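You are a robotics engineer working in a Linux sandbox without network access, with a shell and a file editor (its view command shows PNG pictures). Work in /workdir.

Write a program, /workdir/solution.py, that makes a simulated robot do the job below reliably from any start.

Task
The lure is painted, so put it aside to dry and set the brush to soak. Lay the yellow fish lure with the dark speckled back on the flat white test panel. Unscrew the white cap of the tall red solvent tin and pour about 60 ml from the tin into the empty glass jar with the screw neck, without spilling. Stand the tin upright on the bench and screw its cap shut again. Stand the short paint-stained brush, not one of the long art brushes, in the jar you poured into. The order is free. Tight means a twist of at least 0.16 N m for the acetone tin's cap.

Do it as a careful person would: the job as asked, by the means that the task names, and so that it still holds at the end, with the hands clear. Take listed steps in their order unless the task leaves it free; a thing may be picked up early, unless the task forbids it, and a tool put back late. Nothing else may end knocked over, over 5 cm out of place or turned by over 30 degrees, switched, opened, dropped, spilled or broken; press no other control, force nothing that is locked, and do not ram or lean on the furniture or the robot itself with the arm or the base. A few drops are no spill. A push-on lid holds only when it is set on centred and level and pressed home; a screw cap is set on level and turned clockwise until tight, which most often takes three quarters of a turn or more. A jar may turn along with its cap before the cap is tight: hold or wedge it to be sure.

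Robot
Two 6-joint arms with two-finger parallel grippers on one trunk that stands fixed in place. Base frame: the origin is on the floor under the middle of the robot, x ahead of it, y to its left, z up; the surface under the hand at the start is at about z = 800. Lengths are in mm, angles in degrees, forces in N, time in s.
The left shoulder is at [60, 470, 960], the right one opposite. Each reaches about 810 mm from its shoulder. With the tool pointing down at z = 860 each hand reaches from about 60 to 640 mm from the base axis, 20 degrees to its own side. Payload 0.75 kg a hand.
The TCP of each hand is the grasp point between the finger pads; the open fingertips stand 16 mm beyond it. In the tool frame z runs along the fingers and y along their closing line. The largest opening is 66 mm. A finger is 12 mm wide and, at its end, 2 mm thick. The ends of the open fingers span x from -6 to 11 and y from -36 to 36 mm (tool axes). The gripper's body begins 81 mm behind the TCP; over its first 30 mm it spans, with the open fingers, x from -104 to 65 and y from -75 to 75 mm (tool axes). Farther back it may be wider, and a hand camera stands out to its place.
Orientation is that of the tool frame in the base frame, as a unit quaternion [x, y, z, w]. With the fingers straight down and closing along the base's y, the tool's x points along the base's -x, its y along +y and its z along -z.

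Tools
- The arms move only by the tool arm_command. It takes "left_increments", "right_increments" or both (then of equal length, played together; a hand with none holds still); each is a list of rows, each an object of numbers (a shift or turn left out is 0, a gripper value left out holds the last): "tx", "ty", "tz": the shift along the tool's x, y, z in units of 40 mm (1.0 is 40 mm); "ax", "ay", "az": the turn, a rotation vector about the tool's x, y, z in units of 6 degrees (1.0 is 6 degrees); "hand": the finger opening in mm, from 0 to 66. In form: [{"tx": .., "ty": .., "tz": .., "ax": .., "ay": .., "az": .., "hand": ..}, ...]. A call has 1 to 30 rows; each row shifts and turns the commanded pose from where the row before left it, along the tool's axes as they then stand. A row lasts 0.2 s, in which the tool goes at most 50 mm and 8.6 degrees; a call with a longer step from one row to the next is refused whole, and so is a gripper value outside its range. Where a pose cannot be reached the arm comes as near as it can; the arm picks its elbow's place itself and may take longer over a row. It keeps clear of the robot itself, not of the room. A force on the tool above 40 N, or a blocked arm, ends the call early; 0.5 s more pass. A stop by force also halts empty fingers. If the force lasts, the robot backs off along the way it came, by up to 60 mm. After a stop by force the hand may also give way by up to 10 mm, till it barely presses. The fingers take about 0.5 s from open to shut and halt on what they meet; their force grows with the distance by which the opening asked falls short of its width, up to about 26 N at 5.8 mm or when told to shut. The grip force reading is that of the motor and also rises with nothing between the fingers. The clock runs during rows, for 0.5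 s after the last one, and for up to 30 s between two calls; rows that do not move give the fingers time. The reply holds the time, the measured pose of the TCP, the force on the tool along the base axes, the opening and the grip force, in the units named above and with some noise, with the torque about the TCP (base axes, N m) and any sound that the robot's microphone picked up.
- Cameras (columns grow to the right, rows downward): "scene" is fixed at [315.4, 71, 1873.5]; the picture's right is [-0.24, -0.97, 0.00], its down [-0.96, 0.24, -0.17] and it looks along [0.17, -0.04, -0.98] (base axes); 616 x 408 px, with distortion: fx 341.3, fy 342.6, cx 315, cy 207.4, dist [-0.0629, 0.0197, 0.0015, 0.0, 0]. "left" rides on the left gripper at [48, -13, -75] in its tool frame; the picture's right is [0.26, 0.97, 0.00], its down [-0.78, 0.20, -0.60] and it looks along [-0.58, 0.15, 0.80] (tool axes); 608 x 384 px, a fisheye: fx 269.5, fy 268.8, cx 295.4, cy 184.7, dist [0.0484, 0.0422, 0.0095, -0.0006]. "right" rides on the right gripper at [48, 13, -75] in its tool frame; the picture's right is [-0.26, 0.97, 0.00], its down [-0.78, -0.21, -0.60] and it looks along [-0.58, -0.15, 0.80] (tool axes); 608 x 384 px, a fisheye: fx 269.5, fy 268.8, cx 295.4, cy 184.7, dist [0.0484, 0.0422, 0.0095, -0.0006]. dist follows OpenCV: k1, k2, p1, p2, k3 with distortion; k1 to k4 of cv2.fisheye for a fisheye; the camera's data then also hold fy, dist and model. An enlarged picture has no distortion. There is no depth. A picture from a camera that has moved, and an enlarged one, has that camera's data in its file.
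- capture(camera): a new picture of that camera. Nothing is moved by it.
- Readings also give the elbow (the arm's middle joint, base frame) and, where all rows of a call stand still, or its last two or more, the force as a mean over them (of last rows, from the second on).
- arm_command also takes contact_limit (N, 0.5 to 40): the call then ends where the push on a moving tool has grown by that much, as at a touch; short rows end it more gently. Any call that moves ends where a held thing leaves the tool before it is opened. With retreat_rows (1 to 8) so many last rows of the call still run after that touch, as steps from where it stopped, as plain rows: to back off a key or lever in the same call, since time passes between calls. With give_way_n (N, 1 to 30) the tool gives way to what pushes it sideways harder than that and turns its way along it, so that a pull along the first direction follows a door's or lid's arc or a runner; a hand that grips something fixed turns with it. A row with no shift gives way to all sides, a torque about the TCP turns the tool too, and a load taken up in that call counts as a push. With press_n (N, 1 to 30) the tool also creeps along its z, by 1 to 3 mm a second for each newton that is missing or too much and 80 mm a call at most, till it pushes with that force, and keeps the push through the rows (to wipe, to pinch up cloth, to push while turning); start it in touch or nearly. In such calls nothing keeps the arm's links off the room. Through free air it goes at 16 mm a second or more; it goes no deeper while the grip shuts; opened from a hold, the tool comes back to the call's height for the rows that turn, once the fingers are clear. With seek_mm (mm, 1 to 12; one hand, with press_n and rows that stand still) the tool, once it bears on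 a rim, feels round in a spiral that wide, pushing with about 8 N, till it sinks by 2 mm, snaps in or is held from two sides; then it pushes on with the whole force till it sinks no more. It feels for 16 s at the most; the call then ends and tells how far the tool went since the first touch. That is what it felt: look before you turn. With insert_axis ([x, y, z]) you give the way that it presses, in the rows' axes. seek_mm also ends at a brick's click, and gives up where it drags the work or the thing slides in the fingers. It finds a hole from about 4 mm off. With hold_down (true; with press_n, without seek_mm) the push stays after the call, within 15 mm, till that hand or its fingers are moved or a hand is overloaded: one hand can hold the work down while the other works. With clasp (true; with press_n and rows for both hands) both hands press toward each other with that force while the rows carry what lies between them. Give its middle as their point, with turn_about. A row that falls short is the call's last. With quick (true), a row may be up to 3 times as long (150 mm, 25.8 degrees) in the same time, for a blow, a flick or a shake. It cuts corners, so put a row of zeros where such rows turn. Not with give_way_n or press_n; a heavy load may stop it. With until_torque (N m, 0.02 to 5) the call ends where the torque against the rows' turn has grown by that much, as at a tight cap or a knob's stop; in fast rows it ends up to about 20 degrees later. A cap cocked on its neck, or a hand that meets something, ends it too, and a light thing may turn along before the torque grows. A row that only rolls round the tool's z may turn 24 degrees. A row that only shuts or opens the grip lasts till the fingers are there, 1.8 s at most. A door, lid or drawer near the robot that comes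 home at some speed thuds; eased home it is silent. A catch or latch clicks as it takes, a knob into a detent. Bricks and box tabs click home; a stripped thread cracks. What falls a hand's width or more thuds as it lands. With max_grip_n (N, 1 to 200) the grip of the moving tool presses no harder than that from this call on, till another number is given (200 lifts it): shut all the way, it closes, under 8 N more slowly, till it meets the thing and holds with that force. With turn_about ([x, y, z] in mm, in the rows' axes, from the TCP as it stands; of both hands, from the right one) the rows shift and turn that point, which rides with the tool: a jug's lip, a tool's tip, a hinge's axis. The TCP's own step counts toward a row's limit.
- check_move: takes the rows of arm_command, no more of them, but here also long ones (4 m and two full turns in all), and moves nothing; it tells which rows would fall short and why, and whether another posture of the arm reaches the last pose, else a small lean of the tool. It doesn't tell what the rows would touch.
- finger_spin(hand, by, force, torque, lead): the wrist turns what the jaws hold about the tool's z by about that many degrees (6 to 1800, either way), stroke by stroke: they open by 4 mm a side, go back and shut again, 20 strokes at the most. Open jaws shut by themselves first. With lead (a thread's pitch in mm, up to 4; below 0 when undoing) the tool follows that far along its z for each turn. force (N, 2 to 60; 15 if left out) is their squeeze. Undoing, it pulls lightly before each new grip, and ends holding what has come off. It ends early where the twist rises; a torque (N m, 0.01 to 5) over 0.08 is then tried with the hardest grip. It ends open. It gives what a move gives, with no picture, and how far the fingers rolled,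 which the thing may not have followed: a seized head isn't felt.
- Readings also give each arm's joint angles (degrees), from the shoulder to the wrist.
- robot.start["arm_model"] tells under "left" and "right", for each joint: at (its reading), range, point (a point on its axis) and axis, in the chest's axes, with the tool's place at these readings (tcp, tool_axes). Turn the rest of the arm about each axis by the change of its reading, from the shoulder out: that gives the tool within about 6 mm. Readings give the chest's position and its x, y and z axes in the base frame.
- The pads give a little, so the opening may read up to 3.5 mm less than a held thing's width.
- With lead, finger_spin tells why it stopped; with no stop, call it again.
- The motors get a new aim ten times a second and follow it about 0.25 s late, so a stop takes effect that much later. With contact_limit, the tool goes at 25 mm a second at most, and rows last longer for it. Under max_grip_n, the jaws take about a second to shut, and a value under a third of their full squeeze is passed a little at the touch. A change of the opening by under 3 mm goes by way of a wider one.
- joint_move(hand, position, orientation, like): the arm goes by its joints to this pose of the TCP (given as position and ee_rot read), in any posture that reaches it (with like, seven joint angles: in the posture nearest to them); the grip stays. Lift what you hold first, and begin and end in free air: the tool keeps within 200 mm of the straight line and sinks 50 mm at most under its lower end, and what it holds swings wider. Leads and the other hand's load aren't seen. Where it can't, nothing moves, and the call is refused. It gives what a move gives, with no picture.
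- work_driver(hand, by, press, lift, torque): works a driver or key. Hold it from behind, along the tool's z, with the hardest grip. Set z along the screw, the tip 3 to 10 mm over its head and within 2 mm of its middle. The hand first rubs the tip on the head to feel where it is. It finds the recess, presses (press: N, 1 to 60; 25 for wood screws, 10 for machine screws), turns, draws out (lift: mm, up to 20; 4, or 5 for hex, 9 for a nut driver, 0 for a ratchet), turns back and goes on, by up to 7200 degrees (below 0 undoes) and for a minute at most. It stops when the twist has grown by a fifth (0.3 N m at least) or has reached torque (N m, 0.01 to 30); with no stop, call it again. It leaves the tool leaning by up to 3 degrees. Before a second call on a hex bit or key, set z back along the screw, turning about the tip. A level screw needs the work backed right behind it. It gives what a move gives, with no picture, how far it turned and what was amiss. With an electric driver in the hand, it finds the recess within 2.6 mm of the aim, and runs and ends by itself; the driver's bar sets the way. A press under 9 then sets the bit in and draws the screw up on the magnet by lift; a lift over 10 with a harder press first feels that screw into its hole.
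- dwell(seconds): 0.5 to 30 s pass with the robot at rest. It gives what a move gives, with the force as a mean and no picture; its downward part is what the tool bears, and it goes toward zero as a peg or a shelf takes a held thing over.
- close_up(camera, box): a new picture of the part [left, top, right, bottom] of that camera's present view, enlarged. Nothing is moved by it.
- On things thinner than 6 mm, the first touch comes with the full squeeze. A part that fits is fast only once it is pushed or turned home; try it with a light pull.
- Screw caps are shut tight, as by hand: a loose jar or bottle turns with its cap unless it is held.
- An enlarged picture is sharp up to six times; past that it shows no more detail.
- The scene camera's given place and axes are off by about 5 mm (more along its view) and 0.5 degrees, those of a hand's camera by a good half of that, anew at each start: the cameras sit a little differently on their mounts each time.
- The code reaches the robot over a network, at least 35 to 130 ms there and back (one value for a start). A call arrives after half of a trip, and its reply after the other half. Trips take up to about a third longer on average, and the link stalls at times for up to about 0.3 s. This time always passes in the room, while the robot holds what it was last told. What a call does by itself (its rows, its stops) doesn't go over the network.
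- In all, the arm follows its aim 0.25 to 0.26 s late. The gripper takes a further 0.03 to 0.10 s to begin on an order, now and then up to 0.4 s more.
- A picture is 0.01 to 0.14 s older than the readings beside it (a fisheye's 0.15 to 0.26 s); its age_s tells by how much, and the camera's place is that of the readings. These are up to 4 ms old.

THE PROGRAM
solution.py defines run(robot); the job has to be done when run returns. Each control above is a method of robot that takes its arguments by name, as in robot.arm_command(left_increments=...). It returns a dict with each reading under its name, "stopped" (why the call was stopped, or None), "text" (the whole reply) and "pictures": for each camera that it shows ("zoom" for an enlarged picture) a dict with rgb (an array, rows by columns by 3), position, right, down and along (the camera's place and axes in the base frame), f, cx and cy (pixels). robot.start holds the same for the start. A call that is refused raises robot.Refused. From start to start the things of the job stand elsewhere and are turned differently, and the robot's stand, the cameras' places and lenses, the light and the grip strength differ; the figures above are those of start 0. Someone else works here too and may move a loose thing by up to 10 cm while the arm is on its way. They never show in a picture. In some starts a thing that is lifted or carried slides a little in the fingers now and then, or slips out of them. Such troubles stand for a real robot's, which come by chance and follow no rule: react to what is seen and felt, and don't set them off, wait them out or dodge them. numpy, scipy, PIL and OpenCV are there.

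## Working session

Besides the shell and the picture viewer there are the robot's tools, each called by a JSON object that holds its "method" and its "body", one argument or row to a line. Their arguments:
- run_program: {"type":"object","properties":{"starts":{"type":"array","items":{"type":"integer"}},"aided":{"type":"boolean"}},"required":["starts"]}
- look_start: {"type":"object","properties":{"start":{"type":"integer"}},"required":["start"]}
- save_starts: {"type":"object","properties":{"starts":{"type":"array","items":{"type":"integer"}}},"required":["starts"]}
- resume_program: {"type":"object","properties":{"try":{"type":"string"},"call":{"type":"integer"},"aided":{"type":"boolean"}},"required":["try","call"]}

Start 0 reads:
t: 0.0
left_position: [280.0, 75.9, 1105.4]
left_ee_rot: [0.0, 1.0, 0.005, -0.004]
left_contact_force: [0.4, 0.2, 0.1]
left_moment: [0.02, 0.01, -0.01]
left_grip_width: 66.0
left_finger_force: 0.1
left_joint angles: [60.8, 22.0, 0.0, 50.7, 0.1, 108.1, 60.8]
left_elbow: [142.1, 324.1, 1215.9]
right_position: [304.4, -182.1, 1106.9]
right_ee_rot: [-0.001, 1.0, -0.004, -0.003]
right_contact_force: [-0.2, -0.2, -1.0]
right_moment: [0.0, -0.02, -0.01]
right_grip_width: 66.0
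right_finger_force: 0.1
right_joint angles: [49.7, 4.7, 0.0, 75.2, -0.1, 100.7, 49.6]
right_elbow: [114.1, -406.1, 1253.9]
chest position: [0.1, 0.0, 959.9]
chest axes: [[1.0, 0.0, 0.0], [0.0, 1.0, 0.0], [0.0, 0.0, 1.0]]
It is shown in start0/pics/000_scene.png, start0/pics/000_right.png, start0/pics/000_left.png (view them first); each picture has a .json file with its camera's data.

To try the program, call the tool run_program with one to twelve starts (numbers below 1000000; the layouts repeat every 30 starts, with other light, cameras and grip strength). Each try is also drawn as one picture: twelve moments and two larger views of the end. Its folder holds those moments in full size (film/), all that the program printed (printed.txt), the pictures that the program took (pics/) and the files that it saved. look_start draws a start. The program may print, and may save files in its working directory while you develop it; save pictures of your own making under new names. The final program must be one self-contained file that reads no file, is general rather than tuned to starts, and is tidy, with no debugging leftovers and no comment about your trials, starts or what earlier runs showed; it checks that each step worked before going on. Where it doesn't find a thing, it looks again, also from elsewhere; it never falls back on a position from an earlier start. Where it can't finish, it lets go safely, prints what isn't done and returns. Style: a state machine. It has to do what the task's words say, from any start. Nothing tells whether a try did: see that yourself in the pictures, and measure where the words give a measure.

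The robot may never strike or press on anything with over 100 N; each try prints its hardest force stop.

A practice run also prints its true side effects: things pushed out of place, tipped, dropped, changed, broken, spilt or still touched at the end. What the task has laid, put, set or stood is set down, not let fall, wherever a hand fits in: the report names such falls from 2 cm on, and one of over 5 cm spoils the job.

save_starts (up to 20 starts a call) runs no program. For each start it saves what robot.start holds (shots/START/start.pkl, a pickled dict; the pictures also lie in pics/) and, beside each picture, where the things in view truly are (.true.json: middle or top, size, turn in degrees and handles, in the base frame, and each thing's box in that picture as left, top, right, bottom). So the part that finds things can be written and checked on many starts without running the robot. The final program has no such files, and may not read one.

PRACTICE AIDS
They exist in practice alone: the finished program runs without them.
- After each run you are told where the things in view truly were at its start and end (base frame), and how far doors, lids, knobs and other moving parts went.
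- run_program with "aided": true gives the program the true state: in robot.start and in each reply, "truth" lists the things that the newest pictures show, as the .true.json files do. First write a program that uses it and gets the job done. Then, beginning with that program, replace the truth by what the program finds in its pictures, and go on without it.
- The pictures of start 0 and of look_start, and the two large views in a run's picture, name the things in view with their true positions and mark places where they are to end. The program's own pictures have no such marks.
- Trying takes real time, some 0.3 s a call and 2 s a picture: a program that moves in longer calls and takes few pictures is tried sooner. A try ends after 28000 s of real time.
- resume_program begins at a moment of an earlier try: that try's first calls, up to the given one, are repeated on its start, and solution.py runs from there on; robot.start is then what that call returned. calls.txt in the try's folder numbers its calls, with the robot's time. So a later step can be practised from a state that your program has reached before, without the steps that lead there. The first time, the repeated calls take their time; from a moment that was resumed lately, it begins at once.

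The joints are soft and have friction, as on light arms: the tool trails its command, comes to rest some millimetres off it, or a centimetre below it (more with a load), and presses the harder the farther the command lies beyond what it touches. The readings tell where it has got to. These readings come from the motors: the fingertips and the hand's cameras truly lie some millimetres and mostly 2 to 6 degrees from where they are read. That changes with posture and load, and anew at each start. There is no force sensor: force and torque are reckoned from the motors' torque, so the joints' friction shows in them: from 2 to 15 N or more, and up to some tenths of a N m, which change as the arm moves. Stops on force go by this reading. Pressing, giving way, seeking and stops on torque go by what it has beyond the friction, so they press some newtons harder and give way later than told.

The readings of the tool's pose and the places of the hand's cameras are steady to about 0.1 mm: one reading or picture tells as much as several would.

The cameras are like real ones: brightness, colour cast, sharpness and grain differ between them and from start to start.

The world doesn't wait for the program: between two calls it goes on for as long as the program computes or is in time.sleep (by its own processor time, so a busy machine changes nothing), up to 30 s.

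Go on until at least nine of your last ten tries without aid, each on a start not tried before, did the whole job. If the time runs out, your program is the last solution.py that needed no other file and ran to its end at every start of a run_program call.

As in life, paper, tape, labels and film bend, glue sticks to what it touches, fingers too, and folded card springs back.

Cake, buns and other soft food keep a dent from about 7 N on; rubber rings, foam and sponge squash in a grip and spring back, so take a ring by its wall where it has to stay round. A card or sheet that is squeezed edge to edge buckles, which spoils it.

```bash
cd /workdir; ls -laR . | head -50; cat start0/pics/*.json; nproc; free -g; python3 -V; pip list 2>/dev/null | head -80
```

```text
.:
total 16
drwxr-xr-x  4 agent agent 4096 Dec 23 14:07 .
drwxr-xr-x 22 root  root  4096 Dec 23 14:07 ..
drwxr-xr-x  2 agent agent 4096 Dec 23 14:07 pics
drwxr-xr-x  3 agent agent 4096 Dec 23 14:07 start0

./pics:
total 8
drwxr-xr-x 2 agent agent 4096 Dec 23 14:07 .
drwxr-xr-x 4 agent agent 4096 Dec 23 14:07 ..

./start0:
total 12
drwxr-xr-x 3 agent agent 4096 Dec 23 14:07 .
drwxr-xr-x 4 agent agent 4096 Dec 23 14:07 ..
drwxr-xr-x 2 agent agent 4096 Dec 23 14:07 pics

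./start0/pics:
total 1040
drwxr-xr-x 2 agent agent   4096 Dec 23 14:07 .
drwxr-xr-x 3 agent agent   4096 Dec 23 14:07 ..
-rw-r--r-- 1 agent agent    269 Jan  1  1970 000_left.json
-rw-r--r-- 1 agent agent 375098 Jan  1  1970 000_left.png
-rw-r--r-- 1 agent agent    273 Jan  1  1970 000_right.json
-rw-r--r-- 1 agent agent 307212 Jan  1  1970 000_right.png
-rw-r--r-- 1 agent agent    271 Jan  1  1970 000_scene.json
-rw-r--r-- 1 agent agent 355884 Jan  1  1970 000_scene.png
{"position": [232.5, 62.9, 1179.5], "right": [-0.2564, 0.9665, 0.0124], "down": [0.7791, 0.1991, 0.5945], "along": [0.572, 0.1622, -0.804], "f": 269.5, "cx": 295.4, "cy": 184.7, "fy": 268.8, "dist": [0.0484, 0.0422, 0.0095, -0.0006], "model": "fisheye", "age_s": 0.181}{"position": [255.8, -168.7, 1182.8], "right": [0.2542, 0.9672, -0.0086], "down": [0.7781, -0.1992, 0.5956], "along": [0.5744, -0.158, -0.8032], "f": 269.5, "cx": 295.4, "cy": 184.7, "fy": 268.8, "dist": [0.0484, 0.0422, 0.0095, -0.0006], "model": "fisheye", "age_s": 0.21}{"position": [315.4, 71.0, 1873.5], "right": [-0.2438, -0.9698, 0.0], "down": [-0.9551, 0.2401, -0.1738], "along": [0.1685, -0.0424, -0.9848], "f": 341.3, "cx": 315.0, "cy": 207.4, "fy": 342.6, "dist": [-0.0629, 0.0197, 0.0015, 0.0, 0], "model": "radial", "age_s": 0.096}2
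               total        used        free      shared  buff/cache   available
Mem:               3           0           3           0           0           3
Swap:              0           0           0
Python 3.13.15
```

View /workdir/start0/pics/000_scene.png

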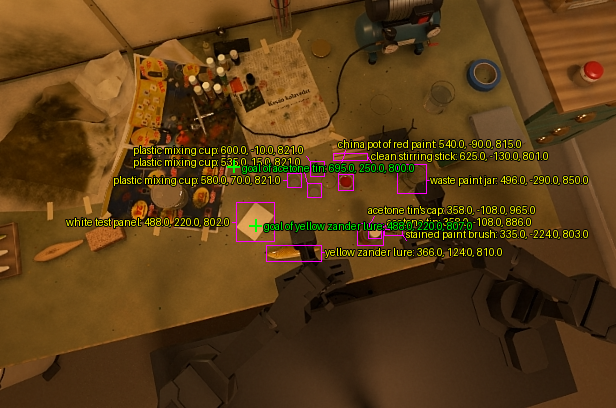

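View /workdir/start0/pics/000_right.png

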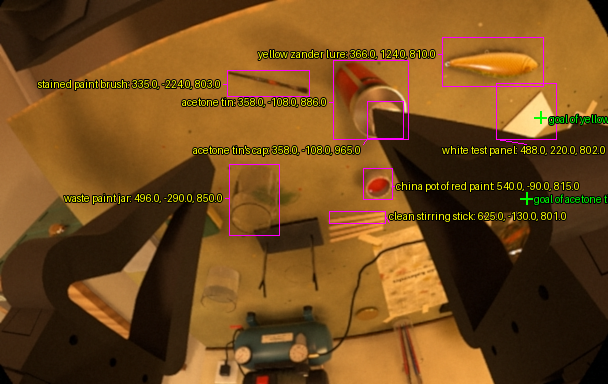

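View /workdir/start0/pics/000_left.png

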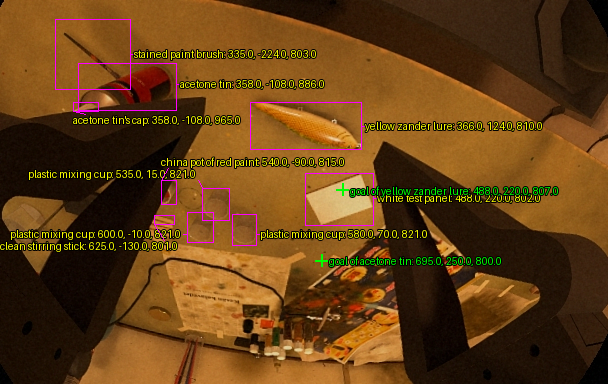

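{"method": "save_starts", "body": {
  "starts": [0,1,2,3,4,5,6,7,8,9,10,11,12,13,14,15,16,17,18,19]
}}

```text
shots/0: start.pkl, pics/000_scene.true.json, pics/000_right.true.json, pics/000_left.true.json
shots/1: start.pkl, pics/000_scene.true.json, pics/000_right.true.json, pics/000_left.true.json
shots/2: start.pkl, pics/000_scene.true.json, pics/000_right.true.json, pics/000_left.true.json
shots/3: start.pkl, pics/000_scene.true.json, pics/000_right.true.json, pics/000_left.true.json
shots/4: start.pkl, pics/000_scene.true.json, pics/000_right.true.json, pics/000_left.true.json
shots/5: start.pkl, pics/000_scene.true.json, pics/000_right.true.json, pics/000_left.true.json
shots/6: start.pkl, pics/000_scene.true.json, pics/000_right.true.json, pics/000_left.true.json
shots/7: start.pkl, pics/000_scene.true.json, pics/000_right.true.json, pics/000_left.true.json
shots/8: start.pkl, pics/000_scene.true.json, pics/000_right.true.json, pics/000_left.true.json
shots/9: start.pkl, pics/000_scene.true.json, pics/000_right.true.json, pics/000_left.true.json
shots/10: start.pkl, pics/000_scene.true.json, pics/000_right.true.json, pics/000_left.true.json
shots/11: start.pkl, pics/000_scene.true.json, pics/000_right.true.json, pics/000_left.true.json
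shots/12: start.pkl, pics/000_scene.true.json, pics/000_right.true.json, pics/000_left.true.json
shots/13: start.pkl, pics/000_scene.true.json, pics/000_right.true.json, pics/000_left.true.json
shots/14: start.pkl, pics/000_scene.true.json, pics/000_right.true.json, pics/000_left.true.json
shots/15: start.pkl, pics/000_scene.true.json, pics/000_right.true.json, pics/000_left.true.json
shots/16: start.pkl, pics/000_scene.true.json, pics/000_right.true.json, pics/000_left.true.json
shots/17: start.pkl, pics/000_scene.true.json, pics/000_right.true.json, pics/000_left.true.json
shots/18: start.pkl, pics/000_scene.true.json, pics/000_right.true.json, pics/000_left.true.json
shots/19: start.pkl, pics/000_scene.true.json, pics/000_right.true.json, pics/000_left.true.json
```

```bash
cd /workdir; python3 -c "
import numpy, scipy, cv2, PIL; print(numpy.__version__, scipy.__version__, cv2.__version__, PIL.__version__)"; python3 -c "help('modules')" 2>/dev/null | head -100; which gcc g++ cc clang
```

```text
2.3.5 1.16.1 4.12.0 12.3.0

Please wait a moment while I gather a list of all available modules...

OpenGL              _stat               fcntl               readline
PIL                 _statistics         filecmp             reprlib
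__future__          _string             fileinput           resource
__hello__           _strptime           fnmatch             rlcompleter
__phello__          _struct             fractions           robot_link
_abc                _suggestions        fsspec              runpy
_aix_support        _symtable           ftplib              sched
_android_support    _sysconfig          functools           scipy
_apple_support      _sysconfigdata__linux_x86_64-linux-gnu gc                  secrets
_ast                _testbuffer         genericpath         select
_asyncio            _testcapi           getopt              selectors
_bisect             _testclinic         getpass             shelve
_blake2             _testclinic_limited gettext             shlex
_bz2                _testexternalinspection glfw                shutil
_codecs             _testimportmultiple glob                signal
_codecs_cn          _testinternalcapi   graphlib            site
_codecs_hk          _testlimitedcapi    grp                 smtplib
_codecs_iso2022     _testmultiphase     gzip                socket
_codecs_jp          _testsinglephase    hashlib             socketserver
_codecs_kr          _thread             heapq               sqlite3
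_codecs_tw          _threading_local    hmac                sre_compile
_collections        _tokenize           html                sre_constants
_collections_abc    _tracemalloc        http                sre_parse
_colorize           _typing             idlelib             ssl
_compat_pickle      _uuid               imaplib             stat
_compression        _warnings           importlib           statistics
_contextvars        _weakref            importlib_resources string
_csv                _weakrefset         inspect             stringprep
_ctypes             _xxtestfuzz         io                  struct
_ctypes_test        _zoneinfo           ipaddress           subprocess
_curses             abc                 itertools           symtable
_curses_panel       absl                json                sys
_datetime           antigravity         keyword             sysconfig
_dbm                argparse            linecache           syslog
_decimal            array               locale              tabnanny
_elementtree        ast                 logging             tarfile
_functools          asyncio             lzma                tempfile
_gdbm               atexit              mailbox             termios
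_hashlib            base64              marshal             test
_heapq              bdb                 math                textwrap
_imp                binascii            mimetypes           this
_interpchannels     bisect              mmap                threading
_interpqueues       builtins            modulefinder        time
_interpreters       bz2                 mujoco              timeit
_io                 cProfile            multiprocessing     tkinter
_ios_support        calendar            netrc               token
_json               cmath               ntpath              tokenize
_locale             cmd                 nturl2path          tomllib
_lsprof             code                numbers             trace
_lzma               codecs              numpy               traceback
_markupbase         codeop              opcode              tracemalloc
_md5                collections         operator            tty
_multibytecodec     colorsys            optparse            turtle
_multiprocessing    compileall          os                  turtledemo
_opcode             concurrent          pathlib             types
_opcode_metadata    configparser        pdb                 typing
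_operator           contextlib          pickle              typing_extensions
_osx_support        contextvars         pickletools         unicodedata
_pickle             copy                pkgutil             unittest
_posixshmem         copyreg             platform            urllib
_posixsubprocess    csv                 plistlib            uuid
_py_abc             ctypes              poplib              venv
_pydatetime         curses              posix               warnings
_pydecimal          cv2                 posixpath           wave
_pyio               dataclasses         pprint              weakref
_pylong             datetime            profile             webbrowser
_pyrepl             dbm                 pstats              wsgiref
_queue              decimal             pty                 xml
_random             difflib             pwd                 xmlrpc
_sha1               dis                 py_compile          xxlimited
_sha2               doctest             pyclbr              xxlimited_35
_sha3               email               pydoc               xxsubtype
_signal             encodings           pydoc_data          zipapp
_sitebuiltins       ensurepip           pyexpat             zipfile
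_socket             enum                queue               zipimport
_sqlite3            errno               quopri              zipp
_sre                etils               random              zlib
_ssl                faulthandler        re                  zoneinfo

Enter any module name to get more help.  Or, type "modules spam" to search
for modules whose name or summary contain the string "spam".
which: no gcc in (/usr/local/sbin:/usr/local/bin:/usr/sbin:/usr/bin:/sbin:/bin)
which: no g++ in (/usr/local/sbin:/usr/local/bin:/usr/sbin:/usr/bin:/sbin:/bin)
which: no cc in (/usr/local/sbin:/usr/local/bin:/usr/sbin:/usr/bin:/sbin:/bin)
which: no clang in (/usr/local/sbin:/usr/local/bin:/usr/sbin:/usr/bin:/sbin:/bin)
```

```bash
cd /workdir; ls shots/0 shots/0/pics; cat shots/0/pics/000_scene.true.json; echo; python3 -c "
import pickle
s=pickle.load(open('shots/0/start.pkl','rb'))
for k,v in s.items():
    if k=='pictures':
        for c,p in v.items(): print(c,{a:(b if a!='rgb' else b.shape) for a,b in p.items()})
    else: print(k,':',v)
"
```

```text
shots/0:
pics
start.pkl

shots/0/pics:
000_left.json
000_left.png
000_left.true.json
000_right.json
000_right.png
000_right.true.json
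000_scene.json
000_scene.png
000_scene.true.json
{"time_s": 0.0, "things": [{"name": "yellow zander lure", "centre": [366.0, 124.0, 810.0], "size": [176.0, 46.0, 21.0], "yaw": -96.0, "tilt": 2, "foot_top_z": [796.0, 823.0], "box": [266, 245, 321, 261]}, {"name": "white test panel", "centre": [488.0, 220.0, 802.0], "size": [101.0, 76.0, 4.0], "yaw": -50.0, "tilt": 0, "foot_top_z": [800.0, 804.0], "box": [236, 202, 274, 241]}, {"name": "acetone tin", "centre": [358.0, -108.0, 886.0], "size": [52.0, 52.0, 172.0], "yaw": 114.0, "tilt": 0, "foot_top_z": [800.0, 972.0], "box": [357, 223, 383, 245]}, {"name": "waste paint jar", "centre": [496.0, -290.0, 850.0], "size": [72.0, 72.0, 100.0], "yaw": 15.0, "tilt": 0, "foot_top_z": [800.0, 900.0], "box": [397, 164, 426, 193]}, {"name": "painting bench top", "top": [695.0, 250.0, 800.0], "size": [1940.0, 890.0], "yaw": -90.0}, {"name": "stained paint brush", "centre": [335.0, -224.0, 803.0], "size": [117.0, 9.0, 6.0], "yaw": 61.0, "tilt": 0, "foot_top_z": [800.0, 806.0], "box": [384, 229, 402, 235]}, {"name": "acetone tin's cap", "centre": [358.0, -108.0, 965.0], "size": [31.0, 31.0, 19.0], "yaw": 114.0, "tilt": 0, "foot_top_z": [956.0, 975.0], "box": [368, 226, 381, 238]}, {"name": "plastic mixing cup", "centre": [535.0, 15.0, 821.0], "size": [44.0, 42.0, 42.0], "yaw": -90.0, "tilt": 0, "foot_top_z": [800.0, 842.0], "box": [307, 183, 321, 197]}, {"name": "china pot of red paint", "centre": [540.0, -90.0, 815.0], "size": [44.0, 44.0, 30.0], "yaw": -90.0, "tilt": 0, "foot_top_z": [800.0, 830.0], "box": [338, 174, 353, 190]}, {"name": "plastic mixing cup", "centre": [580.0, 70.0, 821.0], "size": [44.0, 42.0, 42.0], "yaw": -90.0, "tilt": 0, "foot_top_z": [800.0, 842.0], "box": [287, 173, 301, 187]}, {"name": "plastic mixing cup", "centre":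 [600.0, -10.0, 821.0], "size": [44.0, 42.0, 42.0], "yaw": -90.0, "tilt": 0, "foot_top_z": [800.0, 842.0], "box": [310, 161, 324, 176]}, {"name": "clean stirring stick", "centre": [625.0, -130.0, 801.0], "size": [114.0, 10.0, 2.0], "yaw": -94.0, "tilt": 0, "foot_top_z": [800.0, 802.0], "box": [333, 153, 367, 160]}]}
stopped : None
text : t: 0.0
left_position: [280.0, 75.9, 1105.4]
left_ee_rot: [0.0, 1.0, 0.005, -0.004]
left_contact_force: [0.4, 0.2, 0.1]
left_moment: [0.02, 0.01, -0.01]
left_grip_width: 66.0
left_finger_force: 0.1
left_joint angles: [60.8, 22.0, 0.0, 50.7, 0.1, 108.1, 60.8]
left_elbow: [142.1, 324.1, 1215.9]
right_position: [304.4, -182.1, 1106.9]
right_ee_rot: [-0.001, 1.0, -0.004, -0.003]
right_contact_force: [-0.2, -0.2, -1.0]
right_moment: [0.0, -0.02, -0.01]
right_grip_width: 66.0
right_finger_force: 0.1
right_joint angles: [49.7, 4.7, 0.0, 75.2, -0.1, 100.7, 49.6]
right_elbow: [114.1, -406.1, 1253.9]
chest position: [0.1, 0.0, 959.9]
chest axes: [[1.0, 0.0, 0.0], [0.0, 1.0, 0.0], [0.0, 0.0, 1.0]]
t : 0.0
left_position : [280.0, 75.9, 1105.4]
left_ee_rot : [0.0, 1.0, 0.005, -0.004]
left_contact_force : [0.4, 0.2, 0.1]
left_moment : [0.02, 0.01, -0.01]
left_grip_width : 66.0
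left_finger_force : 0.1
left_joint angles : [60.8, 22.0, 0.0, 50.7, 0.1, 108.1, 60.8]
left_elbow : [142.1, 324.1, 1215.9]
right_position : [304.4, -182.1, 1106.9]
right_ee_rot : [-0.001, 1.0, -0.004, -0.003]
right_contact_force : [-0.2, -0.2, -1.0]
right_moment : [0.0, -0.02, -0.01]
right_grip_width : 66.0
right_finger_force : 0.1
right_joint angles : [49.7, 4.7, 0.0, 75.2, -0.1, 100.7, 49.6]
right_elbow : [114.1, -406.1, 1253.9]
chest position : [0.1, 0.0, 959.9]
chest axes : [[1.0, 0.0, 0.0], [0.0, 1.0, 0.0], [0.0, 0.0, 1.0]]
scene {'position': array([ 315.4,   71. , 1873.5]), 'right': array([-0.2438, -0.9698,  0.    ]), 'down': array([-0.9551,  0.2401, -0.1738]), 'along': array([ 0.1685, -0.0424, -0.9848]), 'f': 341.3, 'cx': 315.0, 'cy': 207.4, 'fy': 342.6, 'dist': array([-0.0629,  0.0197,  0.0015,  0.    ,  0.    ]), 'model': 'radial', 'age_s': 0.096, 'rgb': (408, 616, 3)}
right {'position': array([ 255.8, -168.7, 1182.8]), 'right': array([ 0.2542,  0.9672, -0.0086]), 'down': array([ 0.7781, -0.1992,  0.5956]), 'along': array([ 0.5744, -0.158 , -0.8032]), 'f': 269.5, 'cx': 295.4, 'cy': 184.7, 'fy': 268.8, 'dist': array([ 0.0484,  0.0422,  0.0095, -0.0006]), 'model': 'fisheye', 'age_s': 0.21, 'rgb': (384, 608, 3)}
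left {'position': array([ 232.5,   62.9, 1179.5]), 'right': array([-0.2564,  0.9665,  0.0124]), 'down': array([0.7791, 0.1991, 0.5945]), 'along': array([ 0.572 ,  0.1622, -0.804 ]), 'f': 269.5, 'cx': 295.4, 'cy': 184.7, 'fy': 268.8, 'dist': array([ 0.0484,  0.0422,  0.0095, -0.0006]), 'model': 'fisheye', 'age_s': 0.181, 'rgb': (384, 608, 3)}
arm_model : {'left': {'at': [60.8, 22.03, 0.0, 50.65, 0.08, 108.09, 60.76], 'range': [[-175.0, 175.0], [-104.0, 70.0], [0.0, 0.0], [2.0, 178.0], [-175.0, 175.0], [-105.0, 126.0], [-175.0, 175.0]], 'point': [[60.0, 470.0, -48.1], [60.0, 470.0, 0.0], [60.0, 470.0, 0.0], [141.8, 323.6, 255.8], [235.0, 156.9, 315.3], [281.5, 73.6, 345.1], [280.7, 74.7, 240.3]], 'axis': [[0.0, 0.0, -1.0], [0.8729, 0.4878, 0.0], [0.0, 0.0, 0.0], [0.8729, 0.4878, 0.0], [-0.4657, 0.8334, -0.2977], [0.8732, 0.4874, -0.0014], [0.0078, -0.0111, 0.9999]], 'slides': [False, False, False, False, False, False, False], 'tcp': [280.0, 75.8, 145.4], 'tool_axes': [[-1.0, 0.0003, 0.007], [0.0004, 0.9999, 0.0111], [-0.007, 0.0111, -0.9999]]}, 'right': {'at': [49.73, 4.7, 0.0, 75.21, -0.06, 100.66, 49.61], 'range': [[-175.0, 175.0], [-104.0, 70.0], [0.0, 0.0], [2.0, 178.0], [-175.0, 175.0], [-105.0, 126.0], [-175.0, 175.0]], 'point': [[60.0, -470.0, -48.0], [60.0, -470.0, 0.0], [60.0, -470.0, 0.0], [114.3, -405.9, 294.1], [241.5, -255.7, 329.2], [305.2, -180.6, 346.7], [304.6, -181.4, 241.9]], 'axis': [[0.0, 0.0, 1.0], [-0.7631, 0.6463, 0.0], [0.0, 0.0, 0.0], [-0.7631, 0.6463, 0.0], [0.6363, 0.7513, 0.1752], [-0.7629, 0.6465, -0.0011], [-0.0056, -0.0082, -1.0]], 'slides': [False, False, False, False, False, False, False], 'tcp': [304.1, -182.2, 146.9], 'tool_axes': [[-1.0, -0.0012, 0.0048], [-0.0013, 1.0, -0.0082], [-0.0048, -0.0082, -1.0]]}}
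```

{"method": "save_starts", "body": {
  "starts": [20,21,22,23,24,25,26,27,28,29,30,31,32,33,34,35,36,37,38,39]
}}

```text
shots/20: start.pkl, pics/000_scene.true.json, pics/000_right.true.json, pics/000_left.true.json
shots/21: start.pkl, pics/000_scene.true.json, pics/000_right.true.json, pics/000_left.true.json
shots/22: start.pkl, pics/000_scene.true.json, pics/000_right.true.json, pics/000_left.true.json
shots/23: start.pkl, pics/000_scene.true.json, pics/000_right.true.json, pics/000_left.true.json
shots/24: start.pkl, pics/000_scene.true.json, pics/000_right.true.json, pics/000_left.true.json
shots/25: start.pkl, pics/000_scene.true.json, pics/000_right.true.json, pics/000_left.true.json
shots/26: start.pkl, pics/000_scene.true.json, pics/000_right.true.json, pics/000_left.true.json
shots/27: start.pkl, pics/000_scene.true.json, pics/000_right.true.json, pics/000_left.true.json
shots/28: start.pkl, pics/000_scene.true.json, pics/000_right.true.json, pics/000_left.true.json
shots/29: start.pkl, pics/000_scene.true.json, pics/000_right.true.json, pics/000_left.true.json
shots/30: start.pkl, pics/000_scene.true.json, pics/000_right.true.json, pics/000_left.true.json
shots/31: start.pkl, pics/000_scene.true.json, pics/000_right.true.json, pics/000_left.true.json
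shots/32: start.pkl, pics/000_scene.true.json, pics/000_right.true.json, pics/000_left.true.json
shots/33: start.pkl, pics/000_scene.true.json, pics/000_right.true.json, pics/000_left.true.json
shots/34: start.pkl, pics/000_scene.true.json, pics/000_right.true.json, pics/000_left.true.json
shots/35: start.pkl, pics/000_scene.true.json, pics/000_right.true.json, pics/000_left.true.json
shots/36: start.pkl, pics/000_scene.true.json, pics/000_right.true.json, pics/000_left.true.json
shots/37: start.pkl, pics/000_scene.true.json, pics/000_right.true.json, pics/000_left.true.json
shots/38: start.pkl, pics/000_scene.true.json, pics/000_right.true.json, pics/000_left.true.json
shots/39: start.pkl, pics/000_scene.true.json, pics/000_right.true.json, pics/000_left.true.json
```

```bash
cd /workdir; mkdir -p dev view; cat > dev/common.py <<'E'
import pickle, json, glob, numpy as np, cv2
def load(i):
    s=pickle.load(open(f'/workdir/shots/{i}/start.pkl','rb'))
    T={}
    for c in ('left','right','scene'):
        for t in json.load(open(f'/workdir/shots/{i}/pics/000_{c}.true.json'))['things']:
            k=t['name']
            if k in ('plastic mixing cup',): k+=str(t['centre'])
            T[k]=t
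    return s,T
E
python3 - <<'E'
import sys; sys.path.insert(0,'dev')
from common import *
names=set()
for i in range(40):
    s,T=load(i)
    names|={t['name'] for t in T.values()}
    def f(n):
        t=T.get(n)
        return 'none' if not t else '%s%s y%d'%([int(x) for x in t.get('centre',t.get('top'))],[int(x) for x in t['size']],t['yaw'])
    print(i,'L',f('yellow zander lure'),'P',f('white test panel'),'T',f('acetone tin'),'J',f('waste paint jar'),'B',f('stained paint brush'))
print(names)
for i in range(40):
    s,T=load(i)
    print(i,s['left_position'],s['right_position'],s['pictures']['scene']['position'],s['pictures']['scene']['f'],s['pictures']['scene']['rgb'].shape,T['painting bench top'],s['chest position'], T["acetone tin's cap"]['size'] if "acetone tin's cap" in T else None)
for k in range(5):
    ims=[load(i)[0]['pictures']['scene']['rgb'] for i in range(k*6,k*6+6)]
    im=np.vstack([np.hstack(ims[j*3:j*3+3]) for j in range(2)])
    cv2.imwrite(f'view/sc{k}.png',im[...,::-1])
E
```

```text
0 L [366, 124, 810][176, 46, 21] y-96 P [488, 220, 802][101, 76, 4] y-50 T [358, -108, 886][52, 52, 172] y114 J [496, -290, 850][72, 72, 100] y15 B [335, -224, 803][117, 9, 6] y61
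1 L [372, 299, 810][176, 46, 21] y167 P [609, 158, 802][101, 76, 4] y-79 T [375, 40, 886][52, 52, 172] y-15 J [377, -128, 850][72, 72, 100] y-20 B [329, -343, 803][117, 9, 6] y-179
2 L [398, 439, 810][176, 46, 21] y-19 P [621, 334, 802][101, 76, 4] y127 T [465, 16, 886][52, 52, 172] y100 J [414, -221, 850][72, 72, 100] y-123 B [307, -81, 803][117, 9, 6] y-18
3 L [411, 269, 810][176, 46, 21] y12 P [595, 168, 802][101, 76, 4] y-91 T [291, 18, 886][52, 52, 172] y179 J [335, -92, 850][72, 72, 100] y-98 B [328, -247, 803][117, 9, 6] y149
4 L [267, 132, 810][176, 46, 21] y-78 P [475, 116, 802][101, 76, 4] y80 T [410, -51, 886][52, 52, 172] y-138 J [452, -228, 850][72, 72, 100] y131 B [314, -206, 803][117, 9, 6] y156
5 L [362, 143, 810][176, 46, 21] y-151 P [624, 169, 803][101, 76, 4] y-17 T [428, -72, 886][52, 52, 172] y71 J [501, -291, 850][72, 72, 100] y-34 B [267, -311, 803][117, 9, 6] y58
6 L [398, 284, 810][176, 46, 21] y156 P [589, 364, 802][101, 76, 4] y-176 T [405, 168, 886][52, 52, 172] y-100 J [477, -215, 850][72, 72, 100] y111 B [353, -228, 803][117, 9, 6] y61
7 L [409, 189, 810][176, 46, 21] y-73 P [537, 233, 802][101, 76, 4] y-107 T [276, -5, 886][52, 52, 172] y13 J [467, -222, 850][72, 72, 100] y-2 B [295, -134, 803][117, 9, 6] y-67
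8 L [305, 204, 810][176, 46, 21] y-111 P [671, 209, 803][101, 76, 4] y7 T [339, 7, 886][52, 52, 172] y122 J [447, -130, 850][72, 72, 100] y37 B [315, -353, 803][117, 9, 6] y-53
9 L [358, 147, 810][176, 46, 21] y117 P [569, 165, 802][101, 76, 4] y-69 T [307, -47, 886][52, 52, 172] y58 J [466, -273, 850][72, 72, 100] y-65 B [354, -154, 803][117, 9, 6] y-98
10 L [337, 280, 810][176, 46, 21] y-148 P [493, 232, 802][101, 76, 4] y-160 T [385, -91, 886][52, 52, 172] y180 J [423, -295, 850][72, 72, 100] y-107 B [306, -102, 803][117, 9, 6] y-86
11 L [376, 302, 810][176, 46, 21] y-177 P [535, 327, 802][101, 76, 4] y-97 T [494, 89, 886][52, 52, 172] y78 J [482, -180, 850][72, 72, 100] y17 B [378, -242, 803][117, 9, 6] y-87
12 L [393, 74, 810][176, 46, 21] y3 P [468, 172, 802][101, 76, 4] y-154 T [284, -32, 886][52, 52, 172] y-37 J [484, -204, 850][72, 72, 100] y-78 B [291, -293, 803][117, 9, 6] y-9
13 L [317, 168, 810][176, 46, 21] y167 P [492, 195, 802][101, 76, 4] y-160 T [254, -27, 886][52, 52, 172] y-98 J [464, -361, 850][72, 72, 100] y-125 B [265, -180, 803][117, 9, 6] y56
14 L [449, 224, 810][176, 46, 21] y-176 P [463, 327, 802][101, 76, 4] y98 T [251, 127, 886][52, 52, 172] y-89 J [376, -147, 850][72, 72, 100] y7 B [303, -41, 803][117, 9, 6] y-44
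15 L [348, 210, 810][176, 46, 21] y-87 P [552, 164, 802][101, 76, 4] y-26 T [438, -10, 886][52, 52, 172] y-40 J [379, -285, 850][72, 72, 100] y-133 B [335, -169, 803][117, 9, 6] y14
16 L [379, 261, 810][176, 46, 21] y-29 P [554, 162, 802][101, 76, 4] y-157 T [387, 56, 886][52, 52, 172] y-109 J [484, -298, 850][72, 72, 100] y170 B [275, -94, 803][117, 9, 6] y76
17 L [511, 289, 810][176, 46, 21] y-95 P [676, 282, 802][101, 76, 4] y-21 T [373, 134, 886][52, 52, 172] y-12 J [431, -133, 850][72, 72, 100] y-85 B [391, -34, 803][117, 9, 6] y-33
18 L [366, 347, 810][176, 46, 21] y-151 P [650, 293, 803][101, 76, 4] y-91 T [292, 214, 886][52, 52, 172] y15 J [502, -181, 850][72, 72, 100] y-84 B [281, -207, 803][117, 9, 6] y109
19 L [282, 165, 810][176, 46, 21] y99 P [481, 141, 802][101, 76, 4] y159 T [432, -101, 886][52, 52, 172] y45 J [373, -298, 850][72, 72, 100] y-107 B [326, -163, 803][117, 9, 6] y-77
20 L [348, 260, 810][176, 46, 21] y19 P [544, 165, 802][101, 76, 4] y-105 T [387, 40, 886][52, 52, 172] y11 J [469, -173, 850][72, 72, 100] y-178 B [276, -182, 803][117, 9, 6] y-38
21 L [370, 220, 810][176, 46, 21] y-127 P [592, 152, 802][101, 76, 4] y-173 T [464, -46, 886][52, 52, 172] y157 J [411, -235, 850][72, 72, 100] y153 B [253, -183, 803][117, 9, 6] y-73
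22 L [322, 209, 810][176, 46, 21] y33 P [548, 255, 802][101, 76, 4] y177 T [457, 122, 886][52, 52, 172] y65 J [447, -101, 850][72, 72, 100] y-35 B [243, -322, 803][117, 9, 6] y91
23 L [312, 181, 810][176, 46, 21] y40 P [483, 195, 802][101, 76, 4] y152 T [385, 54, 886][52, 52, 172] y-128 J [427, -290, 850][72, 72, 100] y148 B [273, -200, 803][117, 9, 6] y-46
24 L [400, 225, 810][176, 46, 21] y10 P [612, 189, 802][101, 76, 4] y-167 T [449, 94, 886][52, 52, 172] y152 J [437, -234, 850][72, 72, 100] y-72 B [250, -188, 803][117, 9, 6] y-106
25 L [374, 288, 810][176, 46, 21] y-98 P [550, 221, 802][101, 76, 4] y55 T [416, -17, 886][52, 52, 172] y-58 J [378, -315, 850][72, 72, 100] y-8 B [266, -252, 803][117, 9, 6] y70
26 L [376, 155, 810][176, 46, 21] y63 P [510, 263, 802][101, 76, 4] y158 T [382, 5, 886][52, 52, 172] y68 J [488, -161, 850][72, 72, 100] y-6 B [315, -214, 803][117, 9, 6] y71
27 L [365, 245, 810][176, 46, 21] y-156 P [587, 170, 802][101, 76, 4] y-20 T [340, -14, 886][52, 52, 172] y-11 J [448, -314, 850][72, 72, 100] y138 B [299, -190, 803][117, 9, 6] y-93
28 L [318, 228, 810][176, 46, 21] y75 P [467, 124, 802][101, 76, 4] y67 T [407, -55, 886][52, 52, 172] y-17 J [517, -281, 850][72, 72, 100] y129 B [291, -114, 803][117, 9, 6] y166
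29 L [388, 98, 810][176, 46, 21] y-159 P [610, 166, 802][101, 76, 4] y-101 T [450, -117, 886][52, 52, 172] y95 J [519, -204, 850][72, 72, 100] y-103 B [338, -192, 803][117, 9, 6] y-151
30 L [366, 124, 810][176, 46, 21] y-96 P [488, 220, 802][101, 76, 4] y-50 T [358, -108, 886][52, 52, 172] y114 J [496, -290, 850][72, 72, 100] y15 B [335, -224, 803][117, 9, 6] y61
31 L [372, 298, 810][176, 46, 21] y167 P [609, 158, 802][101, 76, 4] y-79 T [375, 40, 886][52, 52, 172] y-15 J [377, -128, 850][72, 72, 100] y-20 B [329, -343, 803][117, 9, 6] y-179
32 L [398, 439, 810][176, 46, 21] y-19 P [621, 334, 802][101, 76, 4] y127 T [465, 16, 886][52, 52, 172] y100 J [414, -221, 850][72, 72, 100] y-123 B [307, -81, 803][117, 9, 6] y-18
33 L [411, 269, 810][176, 46, 21] y12 P [595, 168, 802][101, 76, 4] y-91 T [291, 18, 886][52, 52, 172] y179 J [335, -92, 850][72, 72, 100] y-98 B [328, -247, 803][117, 9, 6] y149
34 L [267, 132, 810][176, 46, 21] y-78 P [475, 116, 802][101, 76, 4] y80 T [410, -51, 886][52, 52, 172] y-138 J [452, -228, 850][72, 72, 100] y131 B [314, -206, 803][117, 9, 6] y156
35 L [362, 143, 810][176, 46, 21] y-151 P [624, 169, 803][101, 76, 4] y-17 T [428, -72, 886][52, 52, 172] y71 J [501, -291, 850][72, 72, 100] y-34 B [267, -311, 803][117, 9, 6] y58
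36 L [398, 284, 810][176, 46, 21] y156 P [589, 364, 802][101, 76, 4] y-176 T [405, 168, 886][52, 52, 172] y-100 J [477, -215, 850][72, 72, 100] y111 B [353, -228, 803][117, 9, 6] y61
37 L [409, 189, 810][176, 46, 21] y-73 P [537, 233, 802][101, 76, 4] y-107 T [276, -5, 886][52, 52, 172] y13 J [467, -222, 850][72, 72, 100] y-2 B [295, -134, 803][117, 9, 6] y-67
38 L [305, 204, 810][176, 46, 21] y-111 P [671, 209, 803][101, 76, 4] y7 T [339, 7, 886][52, 52, 172] y122 J [447, -130, 850][72, 72, 100] y37 B [315, -353, 803][117, 9, 6] y-53
39 L [358, 147, 810][176, 46, 21] y117 P [569, 165, 802][101, 76, 4] y-69 T [307, -47, 886][52, 52, 172] y58 J [466, -273, 850][72, 72, 100] y-65 B [354, -154, 803][117, 9, 6] y-98
{'stained paint brush', 'clean stirring stick', 'yellow zander lure', 'china pot of red paint', "rinsing tub's lid", "acetone tin's cap", 'white test panel', 'acetone tin', 'waste paint jar', 'painting bench top', 'airbrush stand', 'plastic mixing cup'}
0 [280.0, 75.9, 1105.4] [304.4, -182.1, 1106.9] [ 315.4   71.  1873.5] 341.3 (408, 616, 3) {'name': 'painting bench top', 'top': [695.0, 250.0, 800.0], 'size': [1940.0, 890.0], 'yaw': -90.0} [0.1, 0.0, 959.9] [31.0, 31.0, 19.0]
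1 [313.5, 165.8, 1106.9] [271.9, -100.1, 1106.5] [ 474.1 -285.7 1841.5] 404.2 (408, 616, 3) {'name': 'painting bench top', 'top': [695.0, 200.0, 800.0], 'size': [1940.0, 890.0], 'yaw': -90.0} [-0.2, -0.1, 959.9] [31.0, 31.0, 19.0]
2 [305.0, 180.2, 1106.2] [282.1, -68.4, 1105.6] [ 653.8  327.7 1884.5] 379.9 (408, 616, 3) {'name': 'painting bench top', 'top': [695.0, 350.0, 800.0], 'size': [1940.0, 890.0], 'yaw': -90.0} [0.0, -0.1, 960.0] [31.0, 31.0, 19.0]
3 [262.2, 125.0, 1106.7] [272.7, -98.3, 1105.9] [ 572.    59.2 1858.5] 343.7 (408, 616, 3) {'name': 'painting bench top', 'top': [695.0, 250.0, 800.0], 'size': [1940.0, 890.0], 'yaw': -90.0} [-0.1, 0.2, 960.1] [31.0, 31.0, 19.0]
4 [279.4, 79.8, 1105.4] [304.0, -183.3, 1106.4] [ 548.6  434.  2157.6] 517.3 (408, 616, 3) {'name': 'painting bench top', 'top': [695.0, 250.0, 800.0], 'size': [1940.0, 890.0], 'yaw': -90.0} [0.2, 0.2, 960.1] [31.0, 31.0, 19.0]
5 [271.1, 104.2, 1105.3] [313.1, -166.4, 1107.0] [ 641.9  137.5 1837.5] 364.3 (408, 616, 3) {'name': 'painting bench top', 'top': [695.0, 250.0, 800.0], 'size': [1940.0, 890.0], 'yaw': -90.0} [0.0, 0.2, 960.0] [31.0, 31.0, 19.0]
6 [302.0, 186.7, 1148.6] [280.1, -76.2, 1127.5] [ 624.6 -172.1 1842.3] 433.7 (408, 616, 3) {'name': 'painting bench top', 'top': [745.0, 350.0, 800.0], 'size': [1940.0, 890.0], 'yaw': -90.0} [0.1, -0.1, 960.0] [31.0, 31.0, 19.0]
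7 [272.5, 100.9, 1105.6] [273.6, -95.1, 1106.5] [ 462.2 -163.5 1864.3] 417.0 (408, 616, 3) {'name': 'painting bench top', 'top': [695.0, 250.0, 800.0], 'size': [1940.0, 890.0], 'yaw': -90.0} [0.0, 0.1, 960.0] [31.0, 31.0, 19.0]
8 [261.9, 125.6, 1106.2] [261.9, -123.9, 1106.6] [ 362.2   72.9 1904.6] 327.8 (408, 616, 3) {'name': 'painting bench top', 'top': [695.0, 250.0, 800.0], 'size': [1940.0, 890.0], 'yaw': -90.0} [-0.1, 0.1, 959.9] [31.0, 31.0, 19.0]
9 [277.5, 85.0, 1132.0] [301.2, -187.2, 1146.7] [ 630.3 -152.5 1855.3] 440.2 (408, 616, 3) {'name': 'painting bench top', 'top': [695.0, 250.0, 800.0], 'size': [1940.0, 890.0], 'yaw': -90.0} [0.1, 0.0, 959.7] [31.0, 31.0, 19.0]
10 [266.4, 116.0, 1106.2] [267.1, -112.4, 1105.6] [ 482.8    8.  1878.4] 284.5 (408, 616, 3) {'name': 'painting bench top', 'top': [695.0, 250.0, 800.0], 'size': [1940.0, 890.0], 'yaw': -90.0} [0.2, 0.1, 960.0] [31.0, 31.0, 19.0]
11 [306.8, 177.7, 1107.1] [281.2, -69.1, 1105.6] [ 509.   372.9 1811.2] 363.9 (408, 616, 3) {'name': 'painting bench top', 'top': [745.0, 300.0, 800.0], 'size': [1940.0, 890.0], 'yaw': -90.0} [-0.1, -0.0, 960.1] [31.0, 31.0, 19.0]
12 [273.2, 98.4, 1106.0] [266.5, -113.8, 1137.5] [ 416.6   31.9 1901.1] 400.5 (408, 616, 3) {'name': 'painting bench top', 'top': [695.0, 250.0, 800.0], 'size': [1940.0, 890.0], 'yaw': -90.0} [-0.0, -0.0, 960.1] [31.0, 31.0, 19.0]
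13 [282.4, 67.1, 1105.6] [314.2, -163.5, 1105.7] [ 616.7 -334.2 1847.3] 380.9 (408, 616, 3) {'name': 'painting bench top', 'top': [695.0, 200.0, 800.0], 'size': [1940.0, 890.0], 'yaw': -90.0} [0.1, 0.1, 959.9] [31.0, 31.0, 19.0]
14 [279.6, 217.3, 1157.9] [285.4, -51.8, 1105.5] [ 490.8  109.  1902.4] 311.2 (408, 616, 3) {'name': 'painting bench top', 'top': [695.0, 350.0, 800.0], 'size': [1940.0, 890.0], 'yaw': -90.0} [-0.1, 0.2, 960.1] [31.0, 31.0, 19.0]
15 [262.7, 123.0, 1106.3] [269.5, -107.6, 1106.1] [ 426.4  267.9 1833.3] 379.9 (408, 616, 3) {'name': 'painting bench top', 'top': [695.0, 250.0, 800.0], 'size': [1940.0, 890.0], 'yaw': -90.0} [-0.0, -0.1, 960.1] [31.0, 31.0, 19.0]
16 [303.7, 182.2, 1106.5] [271.8, -102.5, 1105.9] [ 588.6  -77.2 1845.9] 439.9 (408, 616, 3) {'name': 'painting bench top', 'top': [695.0, 250.0, 800.0], 'size': [1940.0, 890.0], 'yaw': -90.0} [-0.1, 0.0, 960.1] [31.0, 31.0, 19.0]
17 [289.2, 204.8, 1106.7] [284.9, -56.2, 1105.3] [ 731.9  198.4 1816.6] 356.6 (408, 616, 3) {'name': 'painting bench top', 'top': [745.0, 300.0, 800.0], 'size': [1940.0, 890.0], 'yaw': -90.0} [0.1, -0.0, 959.9] [31.0, 31.0, 19.0]
18 [335.0, 251.0, 1106.8] [286.7, -44.2, 1105.3] [ 676.4 -305.  2157.1] 526.1 (408, 616, 3) {'name': 'painting bench top', 'top': [695.0, 350.0, 800.0], 'size': [1940.0, 890.0], 'yaw': -90.0} [-0.1, -0.2, 959.9] [31.0, 31.0, 19.0]
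19 [283.3, 64.0, 1104.7] [312.6, -165.3, 1107.0] [ 796.5 -289.9 2136.1] 526.1 (408, 616, 3) {'name': 'painting bench top', 'top': [695.0, 200.0, 800.0], 'size': [1940.0, 890.0], 'yaw': -90.0} [0.0, -0.1, 960.0] [31.0, 31.0, 19.0]
20 [261.3, 127.5, 1106.3] [263.8, -121.4, 1132.3] [ 420.9  114.1 1846. ] 423.3 (408, 616, 3) {'name': 'painting bench top', 'top': [695.0, 250.0, 800.0], 'size': [1940.0, 890.0], 'yaw': -90.0} [-0.1, -0.0, 960.0] [31.0, 31.0, 19.0]
21 [275.2, 93.5, 1105.5] [266.6, -114.4, 1106.6] [ 600.2  199.9 1796.8] 351.8 (408, 616, 3) {'name': 'painting bench top', 'top': [695.0, 150.0, 800.0], 'size': [1940.0, 890.0], 'yaw': -90.0} [0.0, -0.1, 960.1] [31.0, 31.0, 19.0]
22 [303.2, 184.1, 1106.7] [281.0, -72.8, 1105.8] [ 320.6 -179.9 1898.3] 308.1 (408, 616, 3) {'name': 'painting bench top', 'top': [695.0, 250.0, 800.0], 'size': [1940.0, 890.0], 'yaw': -90.0} [-0.1, 0.1, 959.9] [31.0, 31.0, 19.0]
23 [272.3, 101.7, 1106.8] [275.9, -90.3, 1106.2] [ 624.7 -275.1 1846.6] 423.9 (408, 616, 3) {'name': 'painting bench top', 'top': [695.0, 250.0, 800.0], 'size': [1940.0, 890.0], 'yaw': -90.0} [0.1, -0.2, 960.0] [31.0, 31.0, 19.0]
24 [269.8, 108.1, 1106.4] [265.7, -117.4, 1127.6] [ 683.5 -213.3 1792.7] 461.2 (408, 616, 3) {'name': 'painting bench top', 'top': [695.0, 250.0, 800.0], 'size': [1940.0, 890.0], 'yaw': -90.0} [-0.0, 0.1, 960.0] [31.0, 31.0, 19.0]
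25 [267.2, 113.7, 1106.1] [269.0, -107.5, 1106.1] [ 587.3    5.3 1901.4] 335.8 (408, 616, 3) {'name': 'painting bench top', 'top': [695.0, 250.0, 800.0], 'size': [1940.0, 890.0], 'yaw': -90.0} [0.0, 0.1, 960.0] [31.0, 31.0, 19.0]
26 [316.2, 160.6, 1105.6] [270.9, -104.1, 1105.9] [ 559.3 -200.6 1828.9] 491.6 (408, 616, 3) {'name': 'painting bench top', 'top': [745.0, 250.0, 800.0], 'size': [1940.0, 890.0], 'yaw': -90.0} [-0.1, 0.2, 960.0] [31.0, 31.0, 19.0]
27 [271.9, 103.0, 1131.0] [305.7, -178.4, 1106.8] [ 528.1 -315.3 1835.9] 385.0 (408, 616, 3) {'name': 'painting bench top', 'top': [695.0, 250.0, 800.0], 'size': [1940.0, 890.0], 'yaw': -90.0} [0.2, 0.1, 959.9] [31.0, 31.0, 19.0]
28 [268.3, 111.2, 1106.2] [260.2, -128.1, 1106.2] [ 522.3  293.5 1822. ] 367.4 (408, 616, 3) {'name': 'painting bench top', 'top': [695.0, 250.0, 800.0], 'size': [1940.0, 890.0], 'yaw': -90.0} [0.1, -0.2, 959.9] [31.0, 31.0, 19.0]
29 [274.8, 93.1, 1106.2] [302.0, -185.5, 1106.4] [ 574.6  177.  1813.5] 364.2 (408, 616, 3) {'name': 'painting bench top', 'top': [695.0, 250.0, 800.0], 'size': [1940.0, 890.0], 'yaw': -90.0} [0.1, 0.0, 960.0] [31.0, 31.0, 19.0]
30 [276.4, 88.4, 1105.4] [302.1, -185.7, 1106.9] [ 524.7   28.3 1873. ] 335.8 (408, 616, 3) {'name': 'painting bench top', 'top': [695.0, 250.0, 800.0], 'size': [1940.0, 890.0], 'yaw': -90.0} [-0.0, 0.1, 960.0] [31.0, 31.0, 19.0]
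31 [259.0, 131.3, 1140.7] [266.7, -114.7, 1106.5] [ 547.1 -124.7 1871.3] 461.4 (408, 616, 3) {'name': 'painting bench top', 'top': [695.0, 200.0, 800.0], 'size': [1940.0, 890.0], 'yaw': -90.0} [-0.1, 0.1, 960.1] [31.0, 31.0, 19.0]
32 [313.9, 163.9, 1105.7] [283.0, -65.6, 1105.5] [ 792.4  103.8 1863.1] 447.1 (408, 616, 3) {'name': 'painting bench top', 'top': [695.0, 350.0, 800.0], 'size': [1940.0, 890.0], 'yaw': -90.0} [0.1, 0.0, 959.8] [31.0, 31.0, 19.0]
33 [314.6, 163.2, 1106.7] [273.5, -95.9, 1106.0] [ 499.9   95.  2224.1] 464.7 (408, 616, 3) {'name': 'painting bench top', 'top': [695.0, 250.0, 800.0], 'size': [1940.0, 890.0], 'yaw': -90.0} [0.1, 0.0, 960.0] [31.0, 31.0, 19.0]
34 [279.8, 79.4, 1105.7] [298.7, -191.9, 1143.5] [ 580.7  145.1 1861.6] 348.9 (408, 616, 3) {'name': 'painting bench top', 'top': [695.0, 250.0, 800.0], 'size': [1940.0, 890.0], 'yaw': -90.0} [0.3, -0.0, 959.9] [31.0, 31.0, 19.0]
35 [280.9, 74.8, 1105.2] [311.9, -168.2, 1106.9] [ 870.4  -14.1 2147.3] 526.1 (408, 616, 3) {'name': 'painting bench top', 'top': [695.0, 250.0, 800.0], 'size': [1940.0, 890.0], 'yaw': -90.0} [0.1, -0.0, 960.0] [31.0, 31.0, 19.0]
36 [340.7, 244.1, 1106.6] [277.2, -85.5, 1106.2] [ 642.5   87.1 1870.6] 338.6 (408, 616, 3) {'name': 'painting bench top', 'top': [745.0, 350.0, 800.0], 'size': [1940.0, 890.0], 'yaw': -90.0} [0.1, 0.1, 960.1] [31.0, 31.0, 19.0]
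37 [262.4, 124.5, 1133.0] [268.5, -109.0, 1106.9] [ 572.4    8.4 1863. ] 356.9 (408, 616, 3) {'name': 'painting bench top', 'top': [695.0, 250.0, 800.0], 'size': [1940.0, 890.0], 'yaw': -90.0} [-0.0, -0.0, 959.9] [31.0, 31.0, 19.0]
38 [311.5, 168.6, 1106.6] [277.2, -85.2, 1106.3] [ 421.7 -128.2 1910.7] 304.2 (408, 616, 3) {'name': 'painting bench top', 'top': [695.0, 250.0, 800.0], 'size': [1940.0, 890.0], 'yaw': -90.0} [-0.1, 0.2, 960.1] [31.0, 31.0, 19.0]
39 [281.9, 69.7, 1106.1] [312.4, -166.2, 1106.5] [ 678.6  233.2 2186.2] 509.4 (408, 616, 3) {'name': 'painting bench top', 'top': [695.0, 250.0, 800.0], 'size': [1940.0, 890.0], 'yaw': -90.0} [-0.0, 0.1, 960.0] [31.0, 31.0, 19.0]
```

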